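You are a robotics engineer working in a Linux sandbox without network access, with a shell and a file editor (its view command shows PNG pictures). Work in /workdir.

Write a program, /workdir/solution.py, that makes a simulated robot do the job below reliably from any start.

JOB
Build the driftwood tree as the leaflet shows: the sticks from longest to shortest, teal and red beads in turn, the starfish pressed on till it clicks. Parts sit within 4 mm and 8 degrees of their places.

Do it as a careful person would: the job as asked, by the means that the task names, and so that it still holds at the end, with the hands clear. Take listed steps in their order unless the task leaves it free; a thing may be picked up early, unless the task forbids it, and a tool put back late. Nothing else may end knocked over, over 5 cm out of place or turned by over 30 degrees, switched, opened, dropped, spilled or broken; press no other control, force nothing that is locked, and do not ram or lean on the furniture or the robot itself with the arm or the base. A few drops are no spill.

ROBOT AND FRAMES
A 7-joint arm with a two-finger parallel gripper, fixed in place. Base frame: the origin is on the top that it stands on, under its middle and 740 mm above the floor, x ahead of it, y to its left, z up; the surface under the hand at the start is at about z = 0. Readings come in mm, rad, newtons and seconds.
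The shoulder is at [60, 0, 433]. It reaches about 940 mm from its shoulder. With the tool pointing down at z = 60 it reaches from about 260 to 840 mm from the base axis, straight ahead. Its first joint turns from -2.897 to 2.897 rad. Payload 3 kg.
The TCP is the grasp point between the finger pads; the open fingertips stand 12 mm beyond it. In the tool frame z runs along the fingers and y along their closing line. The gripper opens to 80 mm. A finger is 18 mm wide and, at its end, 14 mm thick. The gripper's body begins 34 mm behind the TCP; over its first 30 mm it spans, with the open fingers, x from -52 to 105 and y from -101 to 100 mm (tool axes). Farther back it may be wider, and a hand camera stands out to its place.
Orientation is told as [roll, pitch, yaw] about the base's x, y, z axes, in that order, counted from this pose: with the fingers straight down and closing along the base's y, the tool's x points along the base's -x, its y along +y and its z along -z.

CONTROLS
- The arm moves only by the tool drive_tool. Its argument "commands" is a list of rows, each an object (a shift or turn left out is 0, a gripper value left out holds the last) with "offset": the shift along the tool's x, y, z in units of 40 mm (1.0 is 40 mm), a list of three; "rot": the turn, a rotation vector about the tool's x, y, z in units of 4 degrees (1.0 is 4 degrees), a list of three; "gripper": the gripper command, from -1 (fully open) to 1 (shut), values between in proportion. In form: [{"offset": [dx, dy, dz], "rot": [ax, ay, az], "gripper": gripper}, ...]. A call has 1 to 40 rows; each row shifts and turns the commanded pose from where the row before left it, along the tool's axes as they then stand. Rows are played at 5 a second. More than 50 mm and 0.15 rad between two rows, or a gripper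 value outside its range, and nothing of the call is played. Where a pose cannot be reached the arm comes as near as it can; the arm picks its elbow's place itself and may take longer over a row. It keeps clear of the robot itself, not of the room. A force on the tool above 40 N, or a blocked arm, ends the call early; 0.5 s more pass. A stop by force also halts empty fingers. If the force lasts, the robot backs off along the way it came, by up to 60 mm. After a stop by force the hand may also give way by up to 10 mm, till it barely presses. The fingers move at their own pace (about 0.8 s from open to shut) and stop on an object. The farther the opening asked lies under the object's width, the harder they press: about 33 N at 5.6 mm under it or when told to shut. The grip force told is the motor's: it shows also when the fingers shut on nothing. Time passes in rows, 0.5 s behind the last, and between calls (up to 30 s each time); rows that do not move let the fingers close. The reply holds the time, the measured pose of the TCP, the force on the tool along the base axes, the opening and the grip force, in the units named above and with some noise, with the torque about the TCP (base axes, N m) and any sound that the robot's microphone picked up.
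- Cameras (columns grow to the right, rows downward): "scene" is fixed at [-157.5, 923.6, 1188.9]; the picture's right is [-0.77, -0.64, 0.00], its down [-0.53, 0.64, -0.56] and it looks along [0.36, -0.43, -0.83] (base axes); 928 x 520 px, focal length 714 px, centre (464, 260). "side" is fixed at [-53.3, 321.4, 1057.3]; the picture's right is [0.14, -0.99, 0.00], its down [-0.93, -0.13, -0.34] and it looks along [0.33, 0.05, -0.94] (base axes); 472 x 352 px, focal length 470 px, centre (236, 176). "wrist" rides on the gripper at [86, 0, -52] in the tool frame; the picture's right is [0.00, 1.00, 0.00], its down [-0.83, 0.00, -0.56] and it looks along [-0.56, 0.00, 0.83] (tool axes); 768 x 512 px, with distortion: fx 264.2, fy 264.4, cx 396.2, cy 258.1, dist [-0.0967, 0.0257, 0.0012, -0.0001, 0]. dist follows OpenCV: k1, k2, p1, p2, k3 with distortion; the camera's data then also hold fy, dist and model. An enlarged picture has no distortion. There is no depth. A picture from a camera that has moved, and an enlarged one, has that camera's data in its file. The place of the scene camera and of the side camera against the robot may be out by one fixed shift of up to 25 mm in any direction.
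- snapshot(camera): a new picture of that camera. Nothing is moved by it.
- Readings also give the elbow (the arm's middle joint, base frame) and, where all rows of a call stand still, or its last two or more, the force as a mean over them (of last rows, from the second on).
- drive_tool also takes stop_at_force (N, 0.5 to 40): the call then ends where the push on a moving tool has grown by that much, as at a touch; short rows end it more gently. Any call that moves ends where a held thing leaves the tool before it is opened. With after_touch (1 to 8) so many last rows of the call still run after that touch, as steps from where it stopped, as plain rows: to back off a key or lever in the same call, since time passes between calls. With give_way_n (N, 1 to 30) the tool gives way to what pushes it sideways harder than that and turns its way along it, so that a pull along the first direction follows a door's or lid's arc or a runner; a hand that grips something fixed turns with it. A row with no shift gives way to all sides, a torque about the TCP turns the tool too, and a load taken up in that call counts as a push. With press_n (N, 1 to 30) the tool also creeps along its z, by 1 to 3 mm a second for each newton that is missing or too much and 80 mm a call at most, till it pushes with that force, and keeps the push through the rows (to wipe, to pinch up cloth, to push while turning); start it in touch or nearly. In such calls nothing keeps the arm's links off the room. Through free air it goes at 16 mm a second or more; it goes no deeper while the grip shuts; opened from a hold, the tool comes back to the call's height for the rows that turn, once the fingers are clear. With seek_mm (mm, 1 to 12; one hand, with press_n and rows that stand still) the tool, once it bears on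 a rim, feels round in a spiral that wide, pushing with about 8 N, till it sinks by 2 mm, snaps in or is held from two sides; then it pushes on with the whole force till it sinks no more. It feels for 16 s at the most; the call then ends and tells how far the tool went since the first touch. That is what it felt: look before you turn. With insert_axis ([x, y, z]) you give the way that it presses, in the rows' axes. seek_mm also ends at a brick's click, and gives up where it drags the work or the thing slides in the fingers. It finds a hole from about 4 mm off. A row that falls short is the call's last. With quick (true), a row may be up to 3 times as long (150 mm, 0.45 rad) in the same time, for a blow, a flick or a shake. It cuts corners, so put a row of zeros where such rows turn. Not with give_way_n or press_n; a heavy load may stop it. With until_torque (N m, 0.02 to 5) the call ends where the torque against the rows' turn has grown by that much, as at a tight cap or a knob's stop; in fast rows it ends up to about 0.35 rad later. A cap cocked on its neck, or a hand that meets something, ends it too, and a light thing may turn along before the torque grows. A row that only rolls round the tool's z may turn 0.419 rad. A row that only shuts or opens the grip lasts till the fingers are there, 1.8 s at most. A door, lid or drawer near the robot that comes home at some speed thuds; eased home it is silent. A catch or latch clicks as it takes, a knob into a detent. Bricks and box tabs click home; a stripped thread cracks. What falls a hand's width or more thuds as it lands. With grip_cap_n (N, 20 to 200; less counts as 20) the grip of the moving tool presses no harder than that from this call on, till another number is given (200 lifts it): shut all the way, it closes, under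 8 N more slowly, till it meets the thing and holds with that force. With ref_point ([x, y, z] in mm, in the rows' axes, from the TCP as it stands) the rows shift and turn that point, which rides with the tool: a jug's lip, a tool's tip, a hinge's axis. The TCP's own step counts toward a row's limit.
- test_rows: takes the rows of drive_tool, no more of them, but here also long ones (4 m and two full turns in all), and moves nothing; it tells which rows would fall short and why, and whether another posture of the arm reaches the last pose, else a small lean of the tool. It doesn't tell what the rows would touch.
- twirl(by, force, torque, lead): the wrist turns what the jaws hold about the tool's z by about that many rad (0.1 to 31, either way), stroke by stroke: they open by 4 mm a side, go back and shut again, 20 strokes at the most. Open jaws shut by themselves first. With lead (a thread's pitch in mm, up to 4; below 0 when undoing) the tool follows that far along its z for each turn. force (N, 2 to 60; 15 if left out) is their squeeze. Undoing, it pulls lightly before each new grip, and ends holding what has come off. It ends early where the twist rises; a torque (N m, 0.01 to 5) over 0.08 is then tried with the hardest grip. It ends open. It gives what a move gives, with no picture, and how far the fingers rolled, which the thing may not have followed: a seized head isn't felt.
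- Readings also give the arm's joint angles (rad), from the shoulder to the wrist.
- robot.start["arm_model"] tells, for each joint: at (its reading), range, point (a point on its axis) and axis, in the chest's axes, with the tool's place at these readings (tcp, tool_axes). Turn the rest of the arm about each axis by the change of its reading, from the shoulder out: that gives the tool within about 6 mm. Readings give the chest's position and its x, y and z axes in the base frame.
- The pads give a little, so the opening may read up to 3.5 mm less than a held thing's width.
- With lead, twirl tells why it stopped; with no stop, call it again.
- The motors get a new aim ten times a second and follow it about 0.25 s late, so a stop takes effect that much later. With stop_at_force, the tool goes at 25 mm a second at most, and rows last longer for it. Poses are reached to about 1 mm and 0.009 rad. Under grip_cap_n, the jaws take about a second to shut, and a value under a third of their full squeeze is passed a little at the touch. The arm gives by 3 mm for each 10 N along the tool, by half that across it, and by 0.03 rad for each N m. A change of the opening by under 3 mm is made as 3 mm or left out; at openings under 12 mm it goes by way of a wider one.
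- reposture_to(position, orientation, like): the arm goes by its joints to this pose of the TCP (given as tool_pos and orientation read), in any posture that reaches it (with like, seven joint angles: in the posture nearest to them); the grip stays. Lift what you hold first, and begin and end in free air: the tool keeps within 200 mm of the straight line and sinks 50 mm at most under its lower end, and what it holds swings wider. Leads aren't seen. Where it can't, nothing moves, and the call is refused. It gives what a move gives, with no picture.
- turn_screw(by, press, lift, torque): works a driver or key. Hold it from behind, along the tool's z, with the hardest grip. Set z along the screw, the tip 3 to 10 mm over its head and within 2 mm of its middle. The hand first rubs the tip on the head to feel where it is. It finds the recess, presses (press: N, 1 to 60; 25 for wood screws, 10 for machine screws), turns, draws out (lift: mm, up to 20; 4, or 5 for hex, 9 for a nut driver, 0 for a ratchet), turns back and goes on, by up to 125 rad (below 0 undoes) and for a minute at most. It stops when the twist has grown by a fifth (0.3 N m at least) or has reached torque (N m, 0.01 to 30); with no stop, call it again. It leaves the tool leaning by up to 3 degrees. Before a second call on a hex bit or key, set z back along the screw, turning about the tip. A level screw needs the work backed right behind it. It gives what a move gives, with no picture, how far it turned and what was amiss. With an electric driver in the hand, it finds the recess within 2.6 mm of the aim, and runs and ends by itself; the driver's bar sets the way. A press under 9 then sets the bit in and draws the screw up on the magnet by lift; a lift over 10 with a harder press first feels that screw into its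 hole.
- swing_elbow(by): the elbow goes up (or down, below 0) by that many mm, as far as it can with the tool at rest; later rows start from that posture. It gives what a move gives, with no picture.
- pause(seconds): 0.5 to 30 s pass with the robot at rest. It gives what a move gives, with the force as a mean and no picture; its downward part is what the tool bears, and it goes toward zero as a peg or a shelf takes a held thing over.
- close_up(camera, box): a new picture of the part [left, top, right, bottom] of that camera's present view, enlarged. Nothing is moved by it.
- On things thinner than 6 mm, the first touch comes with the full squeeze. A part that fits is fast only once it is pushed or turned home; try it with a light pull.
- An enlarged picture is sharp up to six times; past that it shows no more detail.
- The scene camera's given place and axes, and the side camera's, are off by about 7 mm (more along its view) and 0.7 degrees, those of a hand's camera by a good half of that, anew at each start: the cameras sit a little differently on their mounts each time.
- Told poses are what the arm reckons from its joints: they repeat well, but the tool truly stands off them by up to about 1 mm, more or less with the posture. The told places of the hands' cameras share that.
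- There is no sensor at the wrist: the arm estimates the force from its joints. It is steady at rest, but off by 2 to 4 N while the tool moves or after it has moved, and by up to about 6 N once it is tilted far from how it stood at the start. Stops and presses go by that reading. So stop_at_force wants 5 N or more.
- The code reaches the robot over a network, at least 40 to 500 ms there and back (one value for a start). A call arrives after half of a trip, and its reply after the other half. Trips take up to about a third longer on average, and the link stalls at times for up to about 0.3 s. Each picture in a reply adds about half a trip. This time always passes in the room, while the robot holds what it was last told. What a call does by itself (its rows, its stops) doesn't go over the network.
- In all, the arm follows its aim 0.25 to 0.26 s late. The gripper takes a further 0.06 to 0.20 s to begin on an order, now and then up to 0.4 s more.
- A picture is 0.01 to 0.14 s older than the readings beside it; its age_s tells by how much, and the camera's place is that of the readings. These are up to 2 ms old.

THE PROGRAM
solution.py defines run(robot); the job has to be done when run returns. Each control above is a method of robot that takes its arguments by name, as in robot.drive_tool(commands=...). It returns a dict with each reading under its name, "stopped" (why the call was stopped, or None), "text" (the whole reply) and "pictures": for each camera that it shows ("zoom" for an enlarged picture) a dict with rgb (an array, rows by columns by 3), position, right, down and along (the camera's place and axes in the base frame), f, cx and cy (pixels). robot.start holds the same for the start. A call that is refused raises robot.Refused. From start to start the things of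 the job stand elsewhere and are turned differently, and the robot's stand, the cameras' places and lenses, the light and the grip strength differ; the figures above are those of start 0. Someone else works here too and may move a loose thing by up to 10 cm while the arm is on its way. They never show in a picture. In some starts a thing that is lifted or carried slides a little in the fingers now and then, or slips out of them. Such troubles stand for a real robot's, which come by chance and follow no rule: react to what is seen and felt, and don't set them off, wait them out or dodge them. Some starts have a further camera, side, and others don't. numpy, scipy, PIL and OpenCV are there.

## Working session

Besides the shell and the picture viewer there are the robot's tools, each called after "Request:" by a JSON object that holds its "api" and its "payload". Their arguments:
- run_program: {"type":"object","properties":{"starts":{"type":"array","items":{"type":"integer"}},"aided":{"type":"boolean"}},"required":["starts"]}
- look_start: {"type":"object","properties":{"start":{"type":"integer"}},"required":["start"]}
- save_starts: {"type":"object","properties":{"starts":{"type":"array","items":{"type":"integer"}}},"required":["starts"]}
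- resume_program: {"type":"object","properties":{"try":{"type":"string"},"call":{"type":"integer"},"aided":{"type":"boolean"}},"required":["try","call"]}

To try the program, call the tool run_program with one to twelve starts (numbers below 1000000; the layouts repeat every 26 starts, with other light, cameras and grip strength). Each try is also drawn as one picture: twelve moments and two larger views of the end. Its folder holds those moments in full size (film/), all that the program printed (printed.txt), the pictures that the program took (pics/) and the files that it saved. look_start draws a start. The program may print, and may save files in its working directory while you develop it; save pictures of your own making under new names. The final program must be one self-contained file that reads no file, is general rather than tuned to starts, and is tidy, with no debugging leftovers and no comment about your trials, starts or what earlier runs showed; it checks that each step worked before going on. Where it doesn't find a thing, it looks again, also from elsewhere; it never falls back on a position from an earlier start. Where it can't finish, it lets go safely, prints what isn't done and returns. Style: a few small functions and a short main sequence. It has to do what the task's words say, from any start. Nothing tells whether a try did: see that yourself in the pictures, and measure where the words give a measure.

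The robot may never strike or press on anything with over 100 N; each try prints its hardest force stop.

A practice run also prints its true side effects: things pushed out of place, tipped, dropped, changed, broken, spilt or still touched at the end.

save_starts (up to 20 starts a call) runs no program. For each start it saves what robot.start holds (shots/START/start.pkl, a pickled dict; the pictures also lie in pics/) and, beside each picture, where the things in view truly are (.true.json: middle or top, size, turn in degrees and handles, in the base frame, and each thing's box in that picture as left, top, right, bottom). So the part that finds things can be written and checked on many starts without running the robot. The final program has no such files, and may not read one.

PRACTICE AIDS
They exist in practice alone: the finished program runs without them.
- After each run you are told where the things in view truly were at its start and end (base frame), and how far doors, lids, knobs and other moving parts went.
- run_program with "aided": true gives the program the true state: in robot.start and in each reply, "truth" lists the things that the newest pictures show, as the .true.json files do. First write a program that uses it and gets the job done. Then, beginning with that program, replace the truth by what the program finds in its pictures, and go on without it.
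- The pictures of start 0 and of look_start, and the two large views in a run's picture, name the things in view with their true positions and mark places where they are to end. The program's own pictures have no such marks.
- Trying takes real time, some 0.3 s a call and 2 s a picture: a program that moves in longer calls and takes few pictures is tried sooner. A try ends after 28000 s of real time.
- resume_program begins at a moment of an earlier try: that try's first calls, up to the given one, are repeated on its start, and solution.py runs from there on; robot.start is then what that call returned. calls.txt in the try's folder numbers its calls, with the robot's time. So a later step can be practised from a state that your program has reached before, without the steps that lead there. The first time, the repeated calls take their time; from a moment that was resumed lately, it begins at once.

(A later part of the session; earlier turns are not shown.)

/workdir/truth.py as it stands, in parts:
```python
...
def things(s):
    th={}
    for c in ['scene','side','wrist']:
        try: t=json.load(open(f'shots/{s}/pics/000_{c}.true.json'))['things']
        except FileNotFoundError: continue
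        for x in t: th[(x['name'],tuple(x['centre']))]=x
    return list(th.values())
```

```bash
cd /workdir && cat src/d_fit.py src/e_table.py
```

```text
# ---------------------------------------------------------------- outlines, as rows of point and direction

def circle(radius, z=0.0, count=48):
    angles = np.linspace(0, 360, count, False)
    return np.stack([at_height(radius * heading(angles), z), at_height(heading(angles + 90), 0)], 1)


def flanks(eye, spine, wide, thick):
    """The two visible edges of a limb whose sections have these half axes."""
    side = unit(np.cross(spine[-1] - spine[0], spine - eye))
    a, b = (wide * side).sum(1, keepdims=True), (thick * side).sum(1, keepdims=True)
    reach = (wide * a + thick * b) / np.hypot(a, b)
    return np.concatenate([np.stack([edge, unit(np.gradient(edge, axis=0))], 1)
                           for edge in (spine + reach, (spine - reach)[::-1])])


def star_outline(eye):
    out, edges = np.linspace(16, 30, 6)[:, None], [circle(13, 0 if eye[2] < 0 else 1, 32)]
    for arm in at_height(heading(np.arange(0, 360, 72)), 0)[:, ::-1]:
        across = np.cross(X, arm)
        edges += [flanks(eye, 34 * Z + out * arm, (11.6 - 0.25 * out) * across, (7.3 - 0.16 * out) * X),
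                  [(34 * Z + 33.5 * arm, unit(np.cross(arm, eye - 34 * Z)))]]
    edges.append(flanks(eye, np.outer([9, 12, 15], Z), 8.5 * X, 8.5 * Y))
    return np.concatenate(edges + [circle(3.4, 0, 24)] * bool(eye[2] < -20))


def seen_outline(shape, pose, view):
    """Points of a shape at this pose, and the way across its edge as the view shows it."""
    outline = shape(carry(inv(pose), view.eye)[0])
    points, directions = carry(pose, outline[:, 0]), outline[:, 1] @ pose[:3, :3].T
    return points, unit(np.cross(directions, points - view.eye)), directions


def edge_marks(view, shape, pose, reach):
    """The strongest edge within reach of each point of the outline, with a weight."""
    points, across, directions = seen_outline(shape, pose, view)
    steps = np.linspace(-reach - 1, reach + 1, 81)
    probes = points[:, None] + across[:, None] * steps[:, None]
    colours = np.mean([view.colours(probes + s * directions[:, None]) for s in np.linspace(-0.4, 0.4, 5)], 0)
    colours /= colours.mean((1, 2), keepdims=True) + 10
    slopes = norm(ndimage.gaussian_filter1d(colours, 2.5, axis=1, order=1)) * np.exp(-0.5 * (steps / reach) ** 2)
    weight = np.minimum(slopes.max(1) / 0.02, 1) * view.sees(points)
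    return probes[np.arange(len(points)), slopes.argmax(1)], across, weight


def fit(views, shape, pose, slack, reaches):
    """Shifts and turns a shape onto the pictures' edges; also tells what share of it lies on one.

    slack is how far it may be off, along and about the base's axes.
    """
    def moved(change):
        shift, twist = np.split(change * slack, 2)
        return frame(pose[:3, 3] + shift, spin(twist) @ pose[:3, :3])

    def misses(change):
        return np.concatenate([((seen_outline(shape, moved(change), view)[0] - places) * across).sum(1)
                               for view, (places, across, _) in zip(views, marks)])

    change = np.zeros(6)
    for reach in reaches:
        marks = [edge_marks(view, shape, moved(change), reach) for view in views]
        weight = np.concatenate([mark[2] for mark in marks])
        change = least_squares(lambda c: np.r_[misses(c) * weight * 4 / reach, 0.5 * c], change, loss="cauchy").x
    return moved(change), np.mean((np.abs(misses(change)) < reaches[-1] / 3) * weight)


def hole_fit(view, pose, height, radius, slack):
    """The pose of a part by the upper mouth of its hole, looked for near this pose; or None."""
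    grid = square(0, 20, 0.25)
    light = cv2.GaussianBlur(view.logs(carry(pose, at_height(grid, height))).mean(-1), (0, 0), 5)
    depth = hollowness(light, 0.25) * (norm(grid) < 13)
    pose = pose @ frame(at_height(grid.reshape(-1, 2)[depth.argmax()], height))
    pose, share = fit([view], lambda eye: circle(radius), pose, slack, (2, 1, 0.5))
    return pose @ frame(-height * Z) if depth.max() > 0.3 and share > 0.6 else None


def rod_fit(views, xy, lowest):
    """Where the rod stands, by its flanks above the lowest height in views from two sides; or None."""
    def shape(eye):
        return flanks(eye, np.outer(np.linspace(lowest - ROD_TOP, -4.5, 12), Z), ROD_RADIUS * X, ROD_RADIUS * Y)

    shifts, score = at_height(square(0, 16, 0.5).reshape(-1, 2), 0), 1
    for view in views:
        points, across, _ = seen_outline(shape, frame(at_height(xy, ROD_TOP)), view)
        inner, outer = (view.logs(points + side * across + shifts[:, None]) for side in (-0.5, 0.5))
        contrast = np.minimum(norm((inner - outer).reshape(len(shifts), 2, 4, 3, 3).mean(3)), 0.5).mean(2).min(1)
        score = score * contrast * np.clip(0.1 + (tint(inner - outer) @ (-1, 1, 0)).mean(1), 0.02, 0.3)
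    pose = frame(at_height(xy, ROD_TOP) + shifts[np.argmax(score)])
    pose, share = fit(views, shape, pose, np.array([2, 2, 0, 0, 0, 0]), (0.8, 0.5))
    return pose[:2, 3] if share > 0.4 else None


def star_match(plan, star, shifts):
    """How well the starfish, moved by each of the shifts, explains a picture: pale pink arms, brass socket."""
    pose, shifts = star.pose(), at_height(shifts, 0)[:, None]
    points, across = (rows[32:97] for rows in seen_outline(star_outline, pose, plan.view)[:2])
    inner, outer = (plan.behind(plan.tint, points + side * across + shifts) for side in (-2, 2.5))
    warm = (norm(inner[..., :2] - (0, -0.06)) < 0.2) & (norm(outer[..., :2]) < 0.25)
    edges = np.clip((inner - outer) @ (1, -1, 2) / 0.2, -0.5, 1) * warm
    brass = plan.behind(plan.tint, carry(pose, np.outer([2, 6, 10], Z)) + shifts) @ (-1, 1, 0)
    return edges.mean(1) + 0.15 * np.clip(brass.max(1) / 0.25, 0, 1)


def star_in(plans, middle, half):
    """The starfish, looked for at the brassiest spots of an area, or None."""
    grid, found = square(middle, half, 3), []
    seen, wood, brass = (sum(plan.behind(layer(plan), at_height(grid, 8)) * 1.0 for plan in plans) for layer in (
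        lambda p: p.seen, lambda p: p.wood, lambda p: p.seen * np.clip(p.tint @ (-1, 1, 0) - 0.1, 0, 0.3)))
    brass = cv2.GaussianBlur(brass / (seen + 1), (0, 0), 1.5) * (cv2.blur(wood / (seen + 0.1), (31, 31)) > 0.45)
    brass *= (norm(grid - SHOULDER) < 880) & (grid[..., 0] > -250)
    brass *= brass == ndimage.maximum_filter(brass, 11)
    shifts = square(0, 10, 2).reshape(-1, 2)
    for spot in grid.reshape(-1, 2)[np.argsort(-brass.ravel())[:14]]:
        near = sorted((p for p in plans if p.at(p.seen, spot)), key=lambda p: norm(p.view.eye[:2] - spot))[:5]
        for yaw, lying in product(range(0, 360, 10), (True, False)):
            if near and (lying or yaw < 180):
                star = Part("star", spot - 8 * lying * heading(yaw), yaw, lying=lying)
                scores = sum(star_match(plan, star, shifts) for plan in near) / (len(near) + 0.1)
                found.append((scores.max(), replace(star, xy=star.xy + shifts[scores.argmax()])))
    score, star = max(found, key=lambda pair: pair[0], default=(0, None))
    return star if score > 0.4 else None


# ---------------------------------------------------------------- what is on the table

def true_mount(plans):
    """The camera mount with which all views agree on where the holes are."""
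    sightings = [(plan.view, part) for plan in plans for part in parts_in(plan)]
    heights = np.array([HEIGHT[part.kind] for _, part in sightings])
    rays = np.array([(at_height(part.xy, HEIGHT[part.kind]) - view.eye) @ view.axes for view, part in sightings])
    told, kinds = np.array([view.told for view, _ in sightings]), np.array([part.kind for _, part in sightings])

    def places(error):
        cameras = told @ frame(error[:3], spin(error[3:]))
        eyes, ways = cameras[:, :3, 3], np.einsum("nij,nj->ni", cameras[:, :3, :3], rays)
        return eyes + ways * ((heights - eyes[:, 2]) / ways[:, 2])[:, None]

    error = np.zeros(6)
    for limit in (25, 6):
        a, b = np.nonzero(np.triu((norm(places(error)[:, None] - places(error)) < limit) & (kinds[:, None] == kinds), 1))
        error = least_squares(lambda e: np.r_[np.diff(places(e)[[a, b], :2], axis=0).ravel(), e * np.repeat([0.2, 2], 3)],
                              error, loss="soft_l1").x
    return frame(error[:3], spin(error[3:]))


def agreed(sightings, within):
    """One part for each spot that was sighted, those sighted most often first."""
    groups = []
    while sightings:
        group = max(([b for b in sightings if b.kind == a.kind and norm(b.xy - a.xy) < within] for a in sightings), key=len)
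        sightings = [part for part in sightings if part not in group]
        groups.append(group)
    return [Part(group[0].kind, np.median([part.xy for part in group], 0),
                 bearing(sum(heading(2 * part.yaw) for part in group)) / 2,
                 np.median([part.length for part in group if part.length] or 0)) for group in groups]


def grown(heights, cells):
    return cv2.dilate(heights, cv2.getStructuringElement(cv2.MORPH_ELLIPSE, (2 * cells + 1,) * 2))


class Table:
    """The loose parts, the tree so far, and the heights of everything else."""
    CELL, MARGINS = 2.0, (1, 3, 6)
    GRID = np.stack(np.meshgrid(np.arange(-400, 1020, CELL), np.arange(-1020, 1020, CELL), indexing="ij"), -1)
    PLATE = (np.abs(GRID - (-31, 50)) < (181, 182)).all(-1)

    def __init__(self):
        self.parts, self.tree, self.stand, self.clutter, self.direction = [], [], None, None, 0.0

    def cells(self, xy):
        index = np.clip(np.rint((xy - self.GRID[0, 0]) / self.CELL).astype(int), 0, np.array(self.PLATE.shape) - 1)
        return index[..., 0], index[..., 1]

    def drawn(self, bulks):
        heights = np.zeros(self.PLATE.shape, np.float32)
        for ends, radius, height in sorted(bulks, key=lambda bulk: bulk[2]):
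            a, b = np.stack(self.cells(ends)[::-1], 1).tolist()
            cv2.line(heights, a, b, float(height), round(2 * radius / self.CELL))
        return heights

    def tops(self):
        """The heights of the stone and of each part on the rod."""
        return np.cumsum([HEIGHT["stand"]] + [HEIGHT[part.kind] for part in self.tree])

    def loose_in(self, plan):
        """The parts that a picture shows away from the tree."""
        rod = plan.view.onto(at_height(self.stand.xy, np.arange(35, ROD_TOP, 5)), plan.LEVEL)
        return [part for part in parts_in(plan) if norm(rod - part.xy).min() > 25]

    def take_stock(self, plans, points):
        """Finds the stand and the parts that are still to go on; tells whether all are there."""
        stands = agreed([stand for stand in map(stand_in, plans) if stand], 15)
        if not stands:
            return False
        self.stand, self.parts = stands[0], []
        found = agreed([part for plan in plans for part in self.loose_in(plan)], 10)
        found += filter(None, [star_in(plans, SHOULDER, 880)])
        for kind, length in STEPS[len(self.tree):]:
            fitting = [part for part in found if part.kind == kind and abs(part.length - length) < 15]
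            if fitting:
                found.remove(fitting[0])
                self.parts.append(replace(fitting[0], length=length))
        self.map_clutter(plans, points)
        return len(self.parts) + len(self.tree) == len(STEPS)

    def map_clutter(self, plans, points):
        """Whatever is neither bare wood nor of the kit is in the way, as high as its relief."""
        floor = at_height(self.GRID, 8)
        heights = 45 * np.float32(~np.any([plan.behind(plan.wood, floor) for plan in plans], 0))
        points = points[sum(plan.behind(plan.wood, points) * 1 for plan in plans) < 2]
        np.maximum.at(heights, self.cells(points[:, :2]), points[:, 2])
        kit = [self.stand, *self.parts, *(replace(part, xy=self.stand.xy) for part in self.tree)]
        heights[grown(self.drawn([part.bulk() for part in kit]) + self.PLATE, 11) > 0] = 0
        heights = cv2.morphologyEx(cv2.medianBlur(heights, 3), cv2.MORPH_CLOSE, np.ones((5, 5)))
        labels, count = ndimage.label(heights > 60)
        for label in np.nonzero(ndimage.sum_labels(heights > 140, labels, range(count + 1)) > 500)[0]:
            xy, z = self.GRID[labels == label], heights[labels == label]
            slope = least_squares(lambda c: xy @ c[:2] + c[2] - z, np.linalg.lstsq(at_height(xy, 1), z, None)[0],
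                                  loss="cauchy", f_scale=5).x
            ramp, wide = self.GRID @ slope[:2] + slope[2], self.GRID @ heading(bearing(slope) + 90)
            left, right = np.percentile(wide[labels == label], (0.1, 99.9))
            board = (wide > left) & (wide < right) & (ramp > -12) & (ramp < z.max() + 15)
            heights[board] = np.maximum(heights[board], np.clip(ramp[board], 5, z.max()))
        self.clutter = grown(heights, 2)

    def refresh(self, plan):
        """Takes over what a new picture shows, also of parts that were moved."""
        seen = self.loose_in(plan)
        missed = [old for old in self.parts if all(norm(old.xy - new.xy) > 8 for new in seen)]
        for new in seen:
            same = [old for old in self.parts if old.kind == new.kind and norm(old.xy - new.xy) <= 8]
            moved = [old for old in missed if old.kind == new.kind and abs(old.length - new.length) < 15]
            old = min(same or moved, key=lambda part: norm(part.xy - new.xy), default=None)
            if old and norm(old.xy - new.xy) < 140 and (new.length or not old.length):
                old.xy, old.yaw = new.xy, new.yaw
                missed = [part for part in missed if part is not old]
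        stand = stand_in(plan)
        if stand and 15 < norm(stand.xy - self.stand.xy) < 140:
            self.stand = stand

    def crowding(self, held, threading=False):
        """A function that rates sets of points: 0 well clear, 1 near something, 2 very near, 3 touching."""
        axis = np.array([self.stand.xy] * 2)
        rod = [(axis, 6, ROD_TOP)] * (not threading)
        ground = self.drawn([part.bulk() for part in self.parts + [self.stand] if part is not held] + rod)
        ground = np.maximum(ground, self.clutter)
        ground[norm(self.GRID) < 105] = 500
        above = self.drawn([(*replace(part, xy=self.stand.xy).bulk()[:2], top - 12 * threading)
                            for part, top in zip(self.tree, self.tops()[1:])])
        above[self.PLATE] = np.maximum(above[self.PLATE], 112)
        maps = [[grown(heights + (heights > 0) * np.float32(cells + 1), cells) for heights in (ground, above)]
                for cells in self.MARGINS]

        def rate(points):
            cells, z = self.cells(points[..., :2]), points[..., 2] + 0.5
            return sum(((z < low[cells]) | ((z > 53) & (z < high[cells]))).any(-1) * 1 for low, high in maps)
        return rate
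```

```bash
cd /workdir && cat src/f_arm.py src/g_plan.py
```

```text
# ---------------------------------------------------------------- the arm

class Chain:
    """The arm's kinematics, for many postures at once."""

    def __init__(self, start):
        model, chest = start["arm_model"], np.array(start["chest position"])
        self.at, (self.low, self.high) = np.array(model["at"]), np.array(model["range"]).T
        self.points, self.axes = model["point"] + chest, unit(np.array(model["axis"]))
        self.tool = frame(model["tcp"] + chest, Rotation.from_matrix(np.transpose(model["tool_axes"])).as_matrix())

    def forward(self, joints):
        """The tool's poses, and a point and the direction of each joint's axis."""
        pose, points, axes = np.tile(np.eye(4), (len(joints), 1, 1)), [], []
        for point, axis, angles in zip(self.points, self.axes, (joints - self.at).T):
            points.append(pose[:, :3] @ np.append(point, 1))
            axes.append(pose[:, :3, :3] @ axis)
            pose[:, :3, :3] = pose[:, :3, :3] @ Rotation.from_rotvec(np.outer(angles, axis)).as_matrix()
            pose[:, :3, 3] = points[-1] - pose[:, :3, :3] @ point
        return pose @ self.tool, np.stack(points, 1), np.stack(axes, 1)

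    def inverse(self, poses, joints=None):
        """Joint angles for the poses, with the elbow up and the joints off their limits; and which are reached."""
        if joints is None:
            azimuth, _, yaw = np.radians(polar(poses).T[:3])
            joints = np.outer(azimuth, np.eye(7)[0]) - np.outer(yaw, np.eye(7)[6]) + (0, 0.3, 0, 2, 0, 0.8, 0)
        for round_ in range(30):
            now, points, axes = self.forward(joints)
            twist = Rotation.from_matrix(poses[:, :3, :3] @ now[:, :3, :3].swapaxes(1, 2)).as_rotvec()
            error = np.hstack([(poses - now)[:, :3, 3] / 300, twist])[..., None]
            effect = np.concatenate([np.cross(axes, now[:, None, :3, 3] - points) / 300, axes], 2)
            undo = effect @ inv(effect.swapaxes(1, 2) @ effect + 1e-3 * np.eye(6))
            pull = np.clip(joints, self.low + 0.4, self.high - 0.4) - joints * (1, 1, 1.3, 1, 1, 1, 1)
            pull = pull[..., None] * 0.3 * (round_ < 24)
            step = (pull + undo @ (error - effect.swapaxes(1, 2) @ pull))[..., 0]
            step /= np.maximum(1, np.abs(step).max(1, keepdims=True) / 0.4)
            joints = np.clip(joints + step, self.low + 0.06, self.high - 0.06)
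        return joints, norm(error[..., 0]) < 3e-3

    def bulk(self, joints):
        """Points on balls that cover the wrist and the forearm."""
        tool, points, axes = self.forward(joints)
        elbow, wrist, side = points[:, 3], points[:, 5], 75 * axes[:, 5]
        middles = [tool[:, :3, 3] - 200 * tool[:, :3, 2], wrist, wrist + side, 0.8 * wrist + 0.2 * elbow + side,
                   *(wrist + share * (elbow - wrist) for share in (0.4, 0.6, 0.8))]
        z = np.linspace(-1, 0.2, 90)
        ball = 58 * at_height(np.sqrt(1 - z * z)[:, None] * heading(137.5 * np.arange(90)), z)
        return (np.stack(middles, 1)[:, :, None] + ball).reshape(len(joints), -1, 3)


def polar(poses):
    """Azimuth and distance from the shoulder, yaw against the azimuth, tilt and height."""
    out = poses[..., :2, 3] - SHOULDER
    yaw = wrap(bearing(poses[..., :2, 1]) - bearing(out) - 135) + 45
    tilt = np.degrees(np.arctan2(poses[..., 2, 0], -poses[..., 2, 2]))
    return np.stack([bearing(out), norm(out), yaw, tilt, poses[..., 2, 3]], -1)


def posed(azimuth, distance, yaw, tilt, z):
    return frame(at_height(SHOULDER + distance * heading(azimuth), z), facing(azimuth + yaw, tilt))


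def raised(pose, z=None):
    """The pose at another height; by default high enough to pass over everything."""
    z = 365 + max(0, -100 * pose[2, 0] - 10) if z is None else z
    return frame(at_height(pose[:2, 3], z), pose[:3, :3])


class Arm:
    """Moves the hand and takes its pictures."""

    def __init__(self, robot):
        self.robot, self.chain, self.mount = robot, Chain(robot.start), np.eye(4)
        self.lens = View(robot.start["pictures"]["wrist"], 80, self.mount)
        self.note(robot.start)

    def note(self, reply):
        self.pose = frame(reply["tool_pos"], Rotation.from_euler("xyz", reply["orientation"]).as_matrix() @ DOWN)
        self.joints, self.gap, self.reply = np.array(reply["joint angles"]), reply["finger_gap"], reply

    def rows(self, poses, step, angle):
        rows = []
        for last, pose in zip([self.pose, *poses], poses):
            change = inv(last) @ pose
            shift, twist = change[:3, 3], Rotation.from_matrix(change[:3, :3]).as_rotvec(degrees=True)
            count = int(max(norm(shift) / step, norm(twist) / angle)) + 1
            rows += [{"offset": list(spin(-twist * k / count) @ shift / count / 40), "rot": list(twist / count / 4)}
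                     for k in range(count)]
        return rows

    def reaches(self, *poses):
        return "would fall short" not in self.robot.test_rows(commands=self.rows(poses, 2000, 90))["text"]

    def move(self, *poses, step=35, **options):
        """Goes through the poses in straight lines; tells whether nothing stopped it."""
        rows = self.rows(poses, step, 7)
        for first in range(0, len(rows), 40):
            self.note(self.robot.drive_tool(commands=rows[first:first + 40], **options))
            if self.reply["stopped"]:
                return False
        return True

    def go(self, *poses, **options):
        if not self.move(*poses, **options):
            raise Trouble(f"the arm was stopped: {self.reply['stopped']}")

    def settle(self, pose):
        """Goes to the pose as exactly as the arm can tell."""
        for _ in range(4):
            self.go(pose)
            if norm((pose - self.pose)[:3, 3]) < 0.35:
                return

    def travel(self, pose, joints=None):
        """Swings about the shoulder, high over the table, and arrives in the wanted posture."""
        if self.pose[2, 3] < raised(self.pose)[2, 3] - 10:
            self.go(raised(self.pose))
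        scale = np.array([10, 1, 5, 5, 1])
        corners = along([polar(self.pose) * scale, polar(pose) * scale], 34)[1:-1] / scale
        self.go(*(posed(*corner) for corner in corners), pose)
        joints = self.chain.inverse(pose[None])[0][0] if joints is None else joints
        if np.abs(joints - self.joints).max() > 0.3 or norm((pose - self.pose)[:3, 3]) > 5:
            angles = Rotation.from_matrix(pose[:3, :3] @ DOWN).as_euler("xyz")
            try:
                self.note(self.robot.reposture_to(position=list(pose[:3, 3]), orientation=list(angles), like=list(joints)))
            except self.robot.Refused:
                pass

    def grip(self, gap):
        self.note(self.robot.drive_tool(commands=[{"gripper": float(1 - min(gap, 80) / 40)}]))

    def view(self):
        return View(self.robot.snapshot(camera="wrist")["pictures"]["wrist"], self.gap, self.mount)

    def close_view(self, point, radius):
        """An enlarged view of everything within the radius of a point."""
        point = carry(self.lens.tool @ inv(self.pose), point)[0]
        half = np.clip(self.lens.picture["f"] * radius / ((point - self.lens.eye) @ self.lens.axes[:, 2]), 45, 250)
        size, half = np.array(self.lens.rgb.shape[1::-1]), half * np.array([1.5, 1])
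        middle = np.clip(self.lens.project(point), half, size - half)
        box = [int(side) for side in (*(middle - half), *(middle + half))]
        return View(self.robot.close_up(camera="wrist", box=box)["pictures"]["zoom"], self.gap, self.mount)


# ---------------------------------------------------------------- choosing grasps and ways

CROWDING_COST = np.array([0, 0.5, 2.5, np.inf])


def prism(corners, ys):
    outline = along([*corners, corners[0]], 4)
    return np.concatenate([np.insert(outline, 1, y, axis=1) for y in ys])


HAND = np.concatenate([
    prism([(-29, -113), (-20, -34), (20, -34), (29, -113)], np.linspace(-101, 101, 17)),
    prism([(-52, -84), (-52, -46), (-29, -46)], (-16, -8, 0, 8, 16)),
    prism([(28, -88), (79, -70), (78, -62), (97, -49), (111, -70), (92, -83), (30, -103)], (-14, -7, 0, 7, 14)),
    *(at_height(46 * heading(np.arange(0, 360, 10)), z) for z in (-110, -125, -140, -155)),
    prism([(-25, -150), (-25, -112), (25, -112), (25, -150)], (-90, -78, -66, -54))])


def hand_points(gap):
    """Points on the hand, the camera and the fingers, in the tool's frame."""
    fingers = [(x, side * (gap / 2 + depth * min(14.5 + 0.3 * (12 - z), 27)), z) for x, side, depth, z in
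               product((-9, -3, 3, 9), (-1, 1), (0, 0.5, 1), (12, 7, 2, -4, -12, -20, -28))]
    return np.concatenate([HAND, fingers])


def part_points(part):
    """Points on a part, in its own frame."""
    ends, radius, height = replace(part, xy=np.zeros(2), yaw=0, lying=False).bulk()
    if part.kind == "star":
        return np.concatenate([circle(13, 0, 12)[:, 0], 34 * Z + circle(33, 0, 5)[:, 0, ::-1]])
    outline = (along(ends, 10)[:, None] + radius * heading(np.arange(0, 360, 60) + 30)).reshape(-1, 2)
    return np.concatenate([at_height(outline, 0), at_height(outline, height)])


@dataclass(eq=False)
class Grasp:
    """The part's pose in the tool's frame and the fingers' gap on it; a blind grasp hides the hole."""
    hold: np.ndarray
    width: float
    cost: float = 0.0
    blind: bool = False
    hole_radius: float = HOLE_RADIUS

    def opening(self):
        return self.width + 13


def grasps(part):
    """Ways to take a part off the table, with the fingertips just above the wood."""
    def grasp(x, yaw, tilt, width, cost, blind, z=None):
        z = z or 1.8 + heading(abs(tilt)) @ (12, 9)
        origin = replace(part, xy=np.zeros(2), yaw=0).pose()
        return Grasp(inv(frame([x, 0, z], facing(yaw, tilt))) @ origin, width, cost, blind)

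    if part.lying:
        return [grasp(23.8 + np.sign(90 - yaw) * 7 * np.tan(np.radians(tilt)), yaw, tilt, 40, abs(tilt - 12) / 40, yaw > 0)
                for yaw, tilt in product((0, 180), (-10, 0, 9, 18))]
    if part.kind == "star":
        return [grasp(0, 90, tilt, 11, abs(tilt - 20) / 60, tilt < -10, 42) for tilt in (-25, 0, 20, 35)]
    tilts = (-31, -20, -10, 0, 15, 25, 35) + (40, 45) * (part.kind != "stick")
    offsets = [x for x in (0, 14, -25, 38, -60, 63, 90) if abs(x) <= max(part.length / 2 - 14, 0)]
    return [grasp(x, 0, tilt, WIDTH[part.kind], abs(x) / 250 + (x > 70) + max(abs(tilt) - 40, 15 - tilt, 0) / 40, tilt < 0)
            for x, tilt in product(offsets, tilts)]


def turned(part):
    """The part in all the turns that look the same."""
    step = 360 if part.lying else 180 if part.kind in ("stick", "star") else 15
    return [replace(part, yaw=part.yaw + extra) for extra in range(0, 360, step)]


def pose_costs(chain, poses, points, rate, arm_rate=None, joints=None):
    """How awkward each pose is (inf where it is impossible), and the joint angles for it."""
    costs = CROWDING_COST[rate(carry(poses, points))]
    free, angles = np.isfinite(costs), np.zeros((len(poses), 7))
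    if free.any():
        angles[free], reached = chain.inverse(poses[free], None if joints is None else np.tile(joints, (free.sum(), 1)))
        slack = np.minimum(angles[free] - chain.low, chain.high - angles[free]).min(1)
        costs[free] += np.where(reached, CROWDING_COST[(arm_rate or rate)(chain.bulk(angles[free]))], np.inf)
        costs[free] += 3 * np.maximum(0.35 - slack, 0) + 0.3 * np.abs(angles[free, 2]) + 0.03 * np.abs(angles[free, 6])
    return costs, angles


def way_up(chain, rate, part, grasp, pose, joints):
    """A free way from a grasp on the table to the travelling height, and the joint angles up there; or None."""
    azimuth, distance = polar(pose)[:2]
    lift = part.bulk()[2] + 22 - pose[2, 3]
    shifts = [np.zeros(2)] * bool(distance > 300) + [
        max(350 - distance, 60) * heading(azimuth + angle) for angle in (0, 35, -35, 75, -75, 120, -120, 180)]
    points = np.concatenate([hand_points(grasp.opening()), carry(grasp.hold, part_points(part))])
    for shift in shifts:
        top = raised(frame(at_height(shift, 0)) @ pose)
        corners = pose[:3, 3] + [(0, 0, 0), (0, 0, lift), (*(shift * 55 / max(norm(shift), 55)), lift + 3), (*shift, 200)]
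        corners = [*corners, top[:3, 3]]
        poses = np.array([frame(point, pose[:3, :3]) for point in along(corners, 14)[1:]])
        costs, angles = pose_costs(chain, poses, points, rate, joints=joints)
        if np.isfinite(costs).all() and np.abs(np.diff(angles, axis=0)).max() < 0.3 and polar(top)[1] > 295:
            return [frame(corner, pose[:3, :3]) for corner in corners], angles[-1]
    return None


def table_options(chain, rate, spots, grasp_costs):
    """The ways to stand the hand over one of the spots with one of the grasps, the best first."""
    options = []
    for grasp, extra in grasp_costs:
        if np.isfinite(extra):
            poses = np.array([spot.pose() for spot in spots]) @ inv(grasp.hold)
            costs, angles = pose_costs(chain, poses, hand_points(grasp.opening()), rate)
            options += zip(costs + grasp.cost + extra, spots, [grasp] * len(spots), poses, angles)
    for cost, spot, grasp, pose, joints in sorted(options, key=lambda option: option[0])[:40]:
        way = np.isfinite(cost) and way_up(chain, rate, spot, grasp, pose, joints)
        if way:
            yield spot, grasp, *way


def lookouts(pose, part):
    """Two poses beside the one that holds the part over the rod's tip; the camera sees the tip from both."""
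    over = raised(pose, pose[2, 3] + ROD_TOP + 14 - (pose @ part)[2, 3])
    return [over @ frame(side * Y) for side in (-42, 42)]


def rod_options(chain, table, part, direction):
    """A function that gives a grasp's best cost, tool pose and joint angles for letting go on the rod."""
    rate, arm_rate, seat = table.crowding(part, True), table.crowding(part), table.tops()[-1]
    if part.kind == "stick":
        yaws, extra = direction + FAN[part.length] + np.array([0, 180]), 0
    else:
        yaws = direction + np.arange(0, 360, 15 if part.kind == "star" else 30)
        extra = 8 * (np.abs(wrap(yaws - direction - 90, 180)) > 1) * (part.kind == "star")

    def best(grasp):
        hand = hand_points(grasp.width)
        around = carry(inv(grasp.hold), np.concatenate([hand, [(0, 0, -200)]]))
        depth = np.min(around[norm(around[:, :2]) < 6.5, 2], initial=300) - 6
        z = seat if part.kind == "star" else max(seat + 0.7, ROD_TOP - depth)
        poses = np.array([frame(at_height(table.stand.xy, z), turn("z", yaw)) for yaw in yaws]) @ inv(grasp.hold)
        poses = np.array([[pose, *lookouts(pose, grasp.hold), raised(pose)] for pose in poses]).reshape(-1, 4, 4)
        points = np.concatenate([hand, carry(grasp.hold, part_points(part))])
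        costs, angles = pose_costs(chain, poses, points, rate, arm_rate)
        costs = costs.reshape(-1, 4).max(1) + extra + (z - seat) / 70
        costs[np.ptp(angles.reshape(-1, 4, 7), axis=1).max(1) > 1.3] = np.inf
        return costs.min(), poses[4 * costs.argmin()], angles[4 * costs.argmin() + 3]
    return best


def best_direction(chain, table):
    """The direction for the sticks that is easy to build and overhangs the fewest loose parts."""
    def cost(direction):
        tree = replace(table.stand, kind="stick", length=max(FAN))
        fan = np.concatenate([along(replace(tree, length=length, yaw=direction + angle).bulk()[0], 10)
                              for length, angle in FAN.items()])
        total = sum(4 * np.exp((45 - norm(fan - part.xy).min()) / 20) for part in table.parts if part.kind != "trunk")
        for part in table.parts:
            if part.kind == "star" or part.length in list(FAN)[:3]:
                best = rod_options(chain, table, part, direction)
                usual = [grasp for grasp in grasps(part) if not grasp.blind and grasp.cost < 0.3][-3:]
                total += min(20, *(best(grasp)[0] for grasp in usual))
        return total
    return min(range(0, 180, 12), key=cost)


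def free_spots(table, part):
    """Places on open wood, within easy reach, to put a part down."""
    taken = table.clutter + table.PLATE + table.drawn([other.bulk() for other in table.parts if other is not part])
    room = ndimage.distance_transform_edt(taken == 0) * table.CELL
    room = np.minimum(np.minimum(room, norm(table.GRID - table.stand.xy) - 130), 110)
    score = room - np.abs(norm(table.GRID - SHOULDER) - 450) / 6 - 1000 * (room < 30) - 1000 * (table.GRID[..., 0] < 0)
    spots = []
    for _ in range(8):
        xy = table.GRID.reshape(-1, 2)[score.argmax()]
        score[norm(table.GRID - xy) < 50] = -np.inf
        yaws = bearing(xy - SHOULDER) + np.arange(-90, 91 if part.lying else 270, 30)
        spots += [replace(part, xy=xy, yaw=yaw) for yaw in yaws]
    return spots
```

```bash
cd /workdir && cat src/h_main.py src/debug.py
```

```text
# ---------------------------------------------------------------- the steps

def survey(arm, table):
    """Looks over the whole table, from other places too if something is missing."""
    pairs = []
    arm.grip(80)
    for distance, first in ((470, -99), (600, -82), (370, -82)):
        azimuths = np.arange(first, 100, 33) * (1 if polar(arm.pose)[0] < 0 else -1)
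        for azimuth, yaw in zip(azimuths, (90, -90) * 4):
            arm.travel(posed(azimuth, distance, yaw, 22, 410))
            left = arm.view()
            arm.go(arm.pose @ frame(40 * Y))
            pairs.append((left, arm.view()))
        arm.mount = arm.mount if table.tree else true_mount([Plan(view.mounted(np.eye(4))) for pair in pairs for view in pair])
        pairs = [[view.mounted(arm.mount) for view in pair] for pair in pairs]
        points = np.concatenate([relief(*pair) for pair in pairs])
        if table.take_stock([Plan(view) for pair in pairs for view in pair], points):
            return
    if not table.stand:
        raise Trouble("the stand was not found")


def look_at(arm, table, part):
    """Looks at a part and its surroundings from above."""
    azimuth, distance = polar(part.pose())[:2]
    arm.travel(posed(azimuth, np.clip(distance, 350, 660), 90 if polar(arm.pose)[2] > -20 else -90, 22, 365))
    plan = Plan(arm.view())
    table.refresh(plan)
    star = part.kind == "star" and star_in([plan], part.xy, 150)
    if star:
        part.xy, part.yaw, part.lying = star.xy, star.yaw, star.lying


def measured(arm, part, grasp, spot):
    """The spot on the table as a close view shows it, or None if the part is not there."""
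    pose = spot.pose()
    if part.kind == "star":
        view = arm.close_view(carry(pose, 30 * Z)[0], 50)
        pose, share = fit([view], star_outline, pose, np.array([4, 4, 0.3, 3, 3, 6]), (4, 2, 1))
        yaw = bearing(pose[:2, 2 if part.lying else 0])
        return replace(spot, xy=pose[:2, 3], yaw=yaw) if share > 0.4 else None
    height = HEIGHT[part.kind]
    view = arm.close_view(at_height(spot.xy, height), 22)
    pose = hole_fit(view, pose, height, HOLE_RADIUS, np.array([5, 5, 10, 0, 0, 0]))
    if pose is None or abs(pose[2, 3]) > 0.12 * (view.eye[2] - height):
        return None
    mouth = carry(pose, height * Z)[0]
    grasp.hole_radius = HOLE_RADIUS * (view.eye[2] - height) / (view.eye[2] - mouth[2])
    return replace(spot, xy=view.onto(mouth, height))


def first_reachable(arm, options):
    """Goes over the first option whose way down the robot itself also accepts."""
    for _, (spot, grasp, way, joints) in zip(range(8), options):
        arm.travel(way[-1], joints)
        if arm.reaches(*way[::-1]):
            return spot, grasp, way
    return None


def pick(arm, table, part, grasp_costs):
    """Takes the part and lifts it; gives the grasp, or None if none of them fits."""
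    chosen = first_reachable(arm, table_options(arm.chain, table.crowding(part), turned(part), grasp_costs))
    if not chosen:
        return None
    spot, grasp, way = chosen
    arm.grip(80)
    look = frame((way[2] + 0.4 * (way[3] - way[2]))[:3, 3], way[0][:3, :3])
    arm.go(way[3], look)
    seen = measured(arm, part, grasp, spot)
    if not seen or norm(seen.xy - spot.xy) > 7:
        arm.go(*way[3:])
        part.xy = (seen or part).xy
        raise Trouble(f"the {part.kind} is not where it was seen")
    way[:3] = [seen.pose() @ inv(spot.pose()) @ pose for pose in way[:3]]
    arm.grip(grasp.opening())
    try:
        arm.go(way[2])
        arm.settle(way[1])
        if not arm.move(way[0], stop_at_force=8) and arm.pose[2, 3] > way[0][2, 3] + 2.5:
            raise Trouble(f"the fingers met something above the {part.kind}")
        before = arm.pose
        arm.grip(0)
        if abs(arm.gap - grasp.width + 1.5) > 5:
            arm.grip(grasp.opening())
            raise Trouble(f"the fingers did not close on the {part.kind}")
        grasp = replace(grasp, hold=inv(before) @ seen.pose(), width=arm.gap)
    finally:
        arm.go(*way[1:], step=25)
    return grasp


def put_down(arm, table, part, grasp):
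    """Lays the held part on free wood."""
    options = table_options(arm.chain, table.crowding(part), free_spots(table, part), [(grasp, 0)])
    chosen = first_reachable(arm, options)
    if not chosen:
        raise Trouble(f"there is no room to put the {part.kind} down")
    spot, _, way = chosen
    arm.go(way[3])
    arm.move(*way[2::-1], stop_at_force=7)
    arm.grip(grasp.opening())
    part.xy, part.yaw = spot.xy, spot.yaw
    arm.go(*[pose for pose in way[1:] if pose[2, 3] > arm.pose[2, 3]])


def held(arm, part, grasp):
    """The grasp as a close view shows it now."""
    pose, height = arm.pose @ grasp.hold, HEIGHT[part.kind]
    if part.kind == "star":
        view = arm.close_view(carry(pose, 20 * Z)[0], 42)
        pose, share = fit([view], star_outline, pose, np.array([3, 3, 3, 4, 4, 4]), (4, 2, 1, 0.6))
        pose = pose if share > 0.25 else None
    else:
        view = arm.close_view(carry(pose, height * Z)[0], 20)
        pose = hole_fit(view, pose, height, grasp.hole_radius, np.array([3, 3, 2, 0, 0, 0]))
    if pose is None or arm.gap < grasp.width - 5:
        raise Trouble(f"the {part.kind} has slipped")
    return replace(grasp, hold=inv(arm.pose) @ pose)


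def find_rod(arm, table, pose, grasp):
    """Measures the rod's tip from both sides of the held part."""
    views = []
    for lookout in lookouts(pose, grasp.hold):
        arm.go(lookout)
        views.append(arm.close_view(at_height(table.stand.xy, ROD_TOP - 10), 28))
    xy = rod_fit(views, table.stand.xy, max(table.tops()[-1] + 4, 245))
    if xy is None:
        raise Trouble("the rod is not where it was seen")
    table.stand.xy = xy


def enter(arm, table, part, grasp, pose):
    """Feels the part's hole onto the rod's tip; gives the grasp that did it."""
    yaw = bearing((pose @ grasp.hold)[:2, 0])
    for nudge in (0, 0), (0, 0), *(2.2 * heading(np.arange(0, 360, 60))):
        grasp = held(arm, part, grasp)
        over = frame(at_height(table.stand.xy + nudge, ROD_TOP + 5), turn("z", yaw)) @ inv(grasp.hold)
        arm.go(raised(over, over[2, 3] + 7))
        arm.settle(over)
        if arm.move(raised(over, over[2, 3] - 13), stop_at_force=7) or (arm.pose @ grasp.hold)[2, 3] < ROD_TOP - 5:
            return grasp
        arm.go(raised(arm.pose, over[2, 3] + 7))
    raise Trouble(f"the {part.kind} does not go onto the rod")


def press(arm, seat):
    """Pushes the starfish down until it clicks."""
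    for _ in range(14):
        if "click" in str(arm.reply.get("heard")):
            return True
        if arm.reply["wrist_force"][2] > 36 or arm.pose[2, 3] < seat - 8:
            break
        arm.move(raised(arm.pose, arm.pose[2, 3] - 1.5))
    return False


def thread(arm, table, part, grasp):
    """Puts the held part on the rod and lowers it as far as the hand can follow."""
    cost, pose, joints = rod_options(arm.chain, table, part, table.direction)(grasp)
    if not np.isfinite(cost):
        raise Trouble(f"the hand cannot bring the {part.kind} to the rod")
    arm.travel(raised(pose), joints)
    lowest = (pose @ grasp.hold)[2, 3]
    find_rod(arm, table, pose, held(arm, part, grasp))
    grasp = enter(arm, table, part, grasp, pose)
    z = arm.pose[2, 3] + lowest - (arm.pose @ grasp.hold)[2, 3]
    if part.kind == "star":
        if not press(arm, z):
            raise Trouble("the starfish does not click")
    else:
        arm.move(raised(arm.pose, z), stop_at_force=12)
    arm.grip(80 if part.kind == "star" else grasp.opening())
    table.parts.remove(part)
    table.tree.append(replace(part, yaw=bearing((arm.pose @ grasp.hold)[:2, 0]), lying=False))
    arm.go(raised(arm.pose), step=25)


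def add(arm, table, kind, length):
    """One try at one step of the leaflet."""
    fitting = [part for part in table.parts if (part.kind, part.length) == (kind, length)]
    if not fitting:
        raise Trouble(f"the {kind} was not found")
    part = min(fitting, key=lambda part: norm(part.xy - table.stand.xy))
    look_at(arm, table, part)
    best = rod_options(arm.chain, table, part, table.direction)
    grasp = pick(arm, table, part, [(grasp, best(grasp)[0]) for grasp in grasps(part) if not grasp.blind])
    if grasp:
        return thread(arm, table, part, grasp)
    grasp = pick(arm, table, part, [(grasp, 0) for grasp in grasps(part)])
    if not grasp:
        raise Trouble(f"the hand does not fit around the {kind}")
    put_down(arm, table, part, grasp)


def run(robot):
    arm, table = Arm(robot), Table()
    survey(arm, table)
    table.direction = best_direction(arm.chain, table)
    for _ in range(24):
        if len(table.tree) == len(STEPS):
            return
        add(arm, table, *STEPS[len(table.tree)])


# ---- dev logging (not part of the final program)
import pickle, time, traceback
LOG = {"views": [], "calls": []}
OUT = open("debug.txt", "w")
ARM = []
def short(x):
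    if isinstance(x, Part): return f"<{x.kind}{int(x.length) or ''} {np.round(x.xy,1)} {x.yaw:.0f}{' lying' if x.lying else ''}>"
    if isinstance(x, Grasp):
        t = inv(x.hold); return f"<grasp at {np.round(t[:3,3],1)} rv {np.round(Rotation.from_matrix(DOWN@t[:3,:3]).as_rotvec(degrees=True),1)} w {x.width:.1f} r {x.hole_radius:.2f}>"
    if isinstance(x, np.ndarray) and x.shape == (4, 4): return f"<pose {np.round(x[:3,3],1)} {np.round(polar(x)[2:4])}>"
    if isinstance(x, np.ndarray): return str(np.round(x, 2))
    if isinstance(x, (tuple, list)): return "(" + ", ".join(map(short, x[:6])) + ")"
    if isinstance(x, float): return f"{x:.2f}"
    return str(x)[:90] if isinstance(x, (str, int, bool, np.bool_, type(None))) else ""
def say(*a):
    print(f"{ARM[0].reply['clock'] if ARM else 0:7.1f}", *a, file=OUT, flush=True)
def traced(name, keep=False):
    f = globals()[name]
    def g(*a, **k):
        t = time.process_time()
        try:
            r = f(*a, **k)
        except Trouble as e:
            say(name, "TROUBLE", e); raise
        say(name, short([x for x in a if isinstance(x, (Part, str))]), "->", short(r), f"[{time.process_time()-t:.1f}s, view {len(LOG['views'])-1}]")
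        return r
    globals()[name] = g
for _n in ("survey", "true_mount", "best_direction", "look_at", "measured", "first_reachable", "pick", "put_down", "held", "rod_fit", "enter", "press", "thread", "add", "star_in", "sits"):
    if _n in globals(): traced(_n)
_fit = fit
def fit(views, shape, pose, slack, reaches):
    r = _fit(views, shape, pose, slack, reaches)
    say("   fit share %.2f shift %s turn %s" % (r[1], np.round((r[0]-pose)[:3,3],2), np.round(Rotation.from_matrix(r[0][:3,:3]@pose[:3,:3].T).as_rotvec(degrees=True),1)))
    LOG["calls"].append(("fit", len(LOG["views"]) - 1, len(views), pose, r[0], [v.project(seen_outline(shape, r[0], v)[0]) for v in views]))
    return r
def _keep(f):
    def g(self, *a):
        v = f(self, *a); p = dict(v.picture); p["rgb"] = cv2.imencode(".jpg", p["rgb"], [1, 97])[1]
        LOG["views"].append((p, v.gap, self.mount, self.pose)); return v
    return g
Arm.view, Arm.close_view = _keep(Arm.view), _keep(Arm.close_view)
_note = Arm.note
def note(self, reply):
    ARM[:] = [self]; _note(self, reply)
    if reply.get("stopped") or reply.get("heard") or "short" in reply["text"]:
        say("   reply", reply.get("stopped"), reply.get("heard"), reply["tool_pos"], reply["wrist_force"], reply["finger_gap"], [l for l in reply["text"].split("\n") if "short" in l][:1])
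Arm.note = note
_stock = Table.take_stock
def take_stock(self, *a):
    r = _stock(self, *a); say("stock", r, short(self.stand), " ".join(map(short, self.parts))); LOG["clutter"] = self.clutter; return r
Table.take_stock = take_stock
_run = run
def run(robot):
    try:
        _run(robot)
    except Exception:
        say(traceback.format_exc()); print(traceback.format_exc()[-400:])
    finally:
        LOG["start"] = {k: v for k, v in robot.start.items() if k != "pictures"}
        pickle.dump(LOG, open("log.pkl", "wb"))
```

View /workdir/start0/pics/000_scene.png

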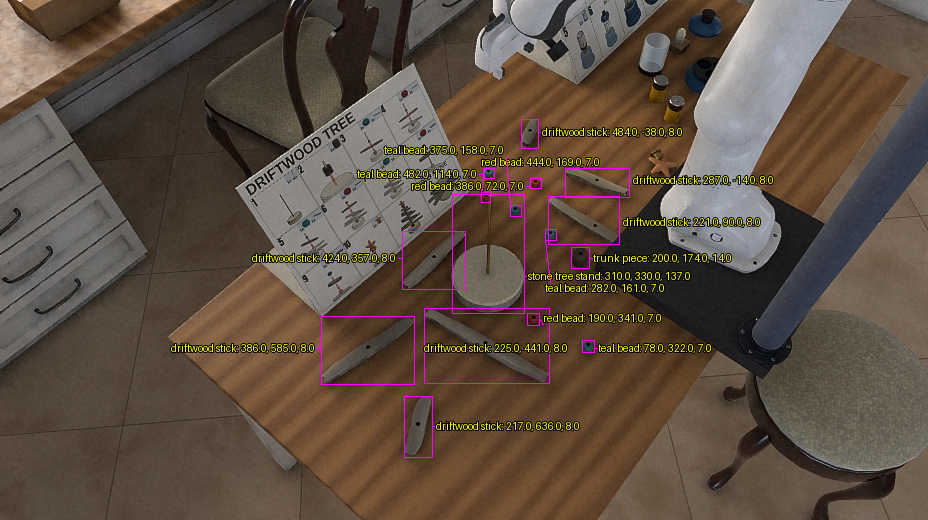

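```bash
cd /workdir && cat truth.py && ls runs view | head -80 && python3 -c "
from truth import things
for t in things(0): print(t)
"
```

```text
import json,numpy as np
def things(s):
    th={}
    for c in ['scene','side','wrist']:
        try: t=json.load(open(f'shots/{s}/pics/000_{c}.true.json'))['things']
        except FileNotFoundError: continue
        for x in t: th[(x['name'],tuple(x['centre']))]=x
    return list(th.values())
runs:
003_start0
004_start0
005_start0
006_start0
007_start0
008_start0
008_start15
008_start17
008_start3
008_start4
008_start7
009_start0
009_start15
010_start0
010_start1
010_start10
010_start11
010_start2
010_start3
010_start4
010_start5
010_start6
010_start7
010_start8
010_start9

view:
a.png
leaflet.png
m.png
m2.png
mount0.pkl
mount1.pkl
mount10.pkl
mount11.pkl
mount15.pkl
mount17.pkl
mount2.pkl
mount3.pkl
mount4.pkl
mount5.pkl
mount6.pkl
mount7.pkl
mount8.pkl
mount9.pkl
scene0.png
scene12.png
scene16.png
scene20.png
scene24.png
scene4.png
scene8.png
star.png
table0.pkl
table1.pkl
table10.pkl
table11.pkl
table2.pkl
table3.pkl
table4.pkl
table5.pkl
table6.pkl
table7.pkl
table8.pkl
table9.pkl
top0.png
top1.png
top2.png
{'name': 'stone tree stand', 'centre': [310.0, 330.0, 137.0], 'size': [140.0, 140.0, 274.0], 'yaw': -90.0, 'tilt': 0, 'foot_top_z': [0.0, 275.0], 'box': [619, -27, 826, 82]}
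{'name': 'trunk piece', 'centre': [200.0, 174.0, 14.0], 'size': [31.0, 31.0, 28.0], 'yaw': 134.0, 'tilt': 0, 'foot_top_z': [0.0, 28.0]}
{'name': 'driftwood stick', 'centre': [225.0, 441.0, 8.0], 'size': [258.0, 29.0, 15.0], 'yaw': 6.0, 'tilt': 0, 'foot_top_z': [0.0, 15.0]}
{'name': 'teal bead', 'centre': [482.0, 114.0, 7.0], 'size': [22.0, 22.0, 13.0], 'yaw': 163.0, 'tilt': 0, 'foot_top_z': [0.0, 13.0], 'box': [445, 161, 463, 180]}
{'name': 'driftwood stick', 'centre': [221.0, 90.0, 8.0], 'size': [228.0, 28.0, 15.0], 'yaw': 2.0, 'tilt': 0, 'foot_top_z': [0.0, 15.0], 'box': [435, -4, 458, 21]}
{'name': 'red bead', 'centre': [386.0, 72.0, 7.0], 'size': [22.0, 22.0, 13.0], 'yaw': 54.0, 'tilt': 0, 'foot_top_z': [0.0, 13.0], 'box': [413, 67, 436, 92]}
{'name': 'driftwood stick', 'centre': [386.0, 585.0, 8.0], 'size': [198.0, 27.0, 15.0], 'yaw': -103.0, 'tilt': 0, 'foot_top_z': [0.0, 15.0]}
{'name': 'teal bead', 'centre': [78.0, 322.0, 7.0], 'size': [22.0, 22.0, 13.0], 'yaw': -129.0, 'tilt': 0, 'foot_top_z': [0.0, 13.0]}
{'name': 'driftwood stick', 'centre': [424.0, 357.0, 8.0], 'size': [168.0, 27.0, 15.0], 'yaw': 91.0, 'tilt': 0, 'foot_top_z': [0.0, 15.0], 'box': [590, 112, 738, 141]}
{'name': 'red bead', 'centre': [444.0, 169.0, 7.0], 'size': [22.0, 22.0, 13.0], 'yaw': -34.0, 'tilt': 0, 'foot_top_z': [0.0, 13.0], 'box': [493, 127, 514, 149]}
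{'name': 'driftwood stick', 'centre': [287.0, -14.0, 8.0], 'size': [138.0, 29.0, 15.0], 'yaw': 8.0, 'tilt': 0, 'foot_top_z': [0.0, 15.0], 'box': [327, -4, 364, 46]}
{'name': 'teal bead', 'centre': [282.0, 161.0, 7.0], 'size': [22.0, 22.0, 13.0], 'yaw': -1.0, 'tilt': 0, 'foot_top_z': [0.0, 13.0]}
{'name': 'driftwood stick', 'centre': [217.0, 636.0, 8.0], 'size': [108.0, 27.0, 15.0], 'yaw': -60.0, 'tilt': 0, 'foot_top_z': [0.0, 15.0]}
{'name': 'red bead', 'centre': [190.0, 341.0, 7.0], 'size': [22.0, 22.0, 13.0], 'yaw': -151.0, 'tilt': 0, 'foot_top_z': [0.0, 13.0]}
{'name': 'driftwood stick', 'centre': [484.0, -38.0, 8.0], 'size': [78.0, 27.0, 15.0], 'yaw': -74.0, 'tilt': 0, 'foot_top_z': [0.0, 15.0], 'box': [300, 152, 361, 191]}
{'name': 'teal bead', 'centre': [375.0, 158.0, 7.0], 'size': [22.0, 22.0, 13.0], 'yaw': 121.0, 'tilt': 0, 'foot_top_z': [0.0, 13.0], 'box': [495, 56, 519, 83]}
```

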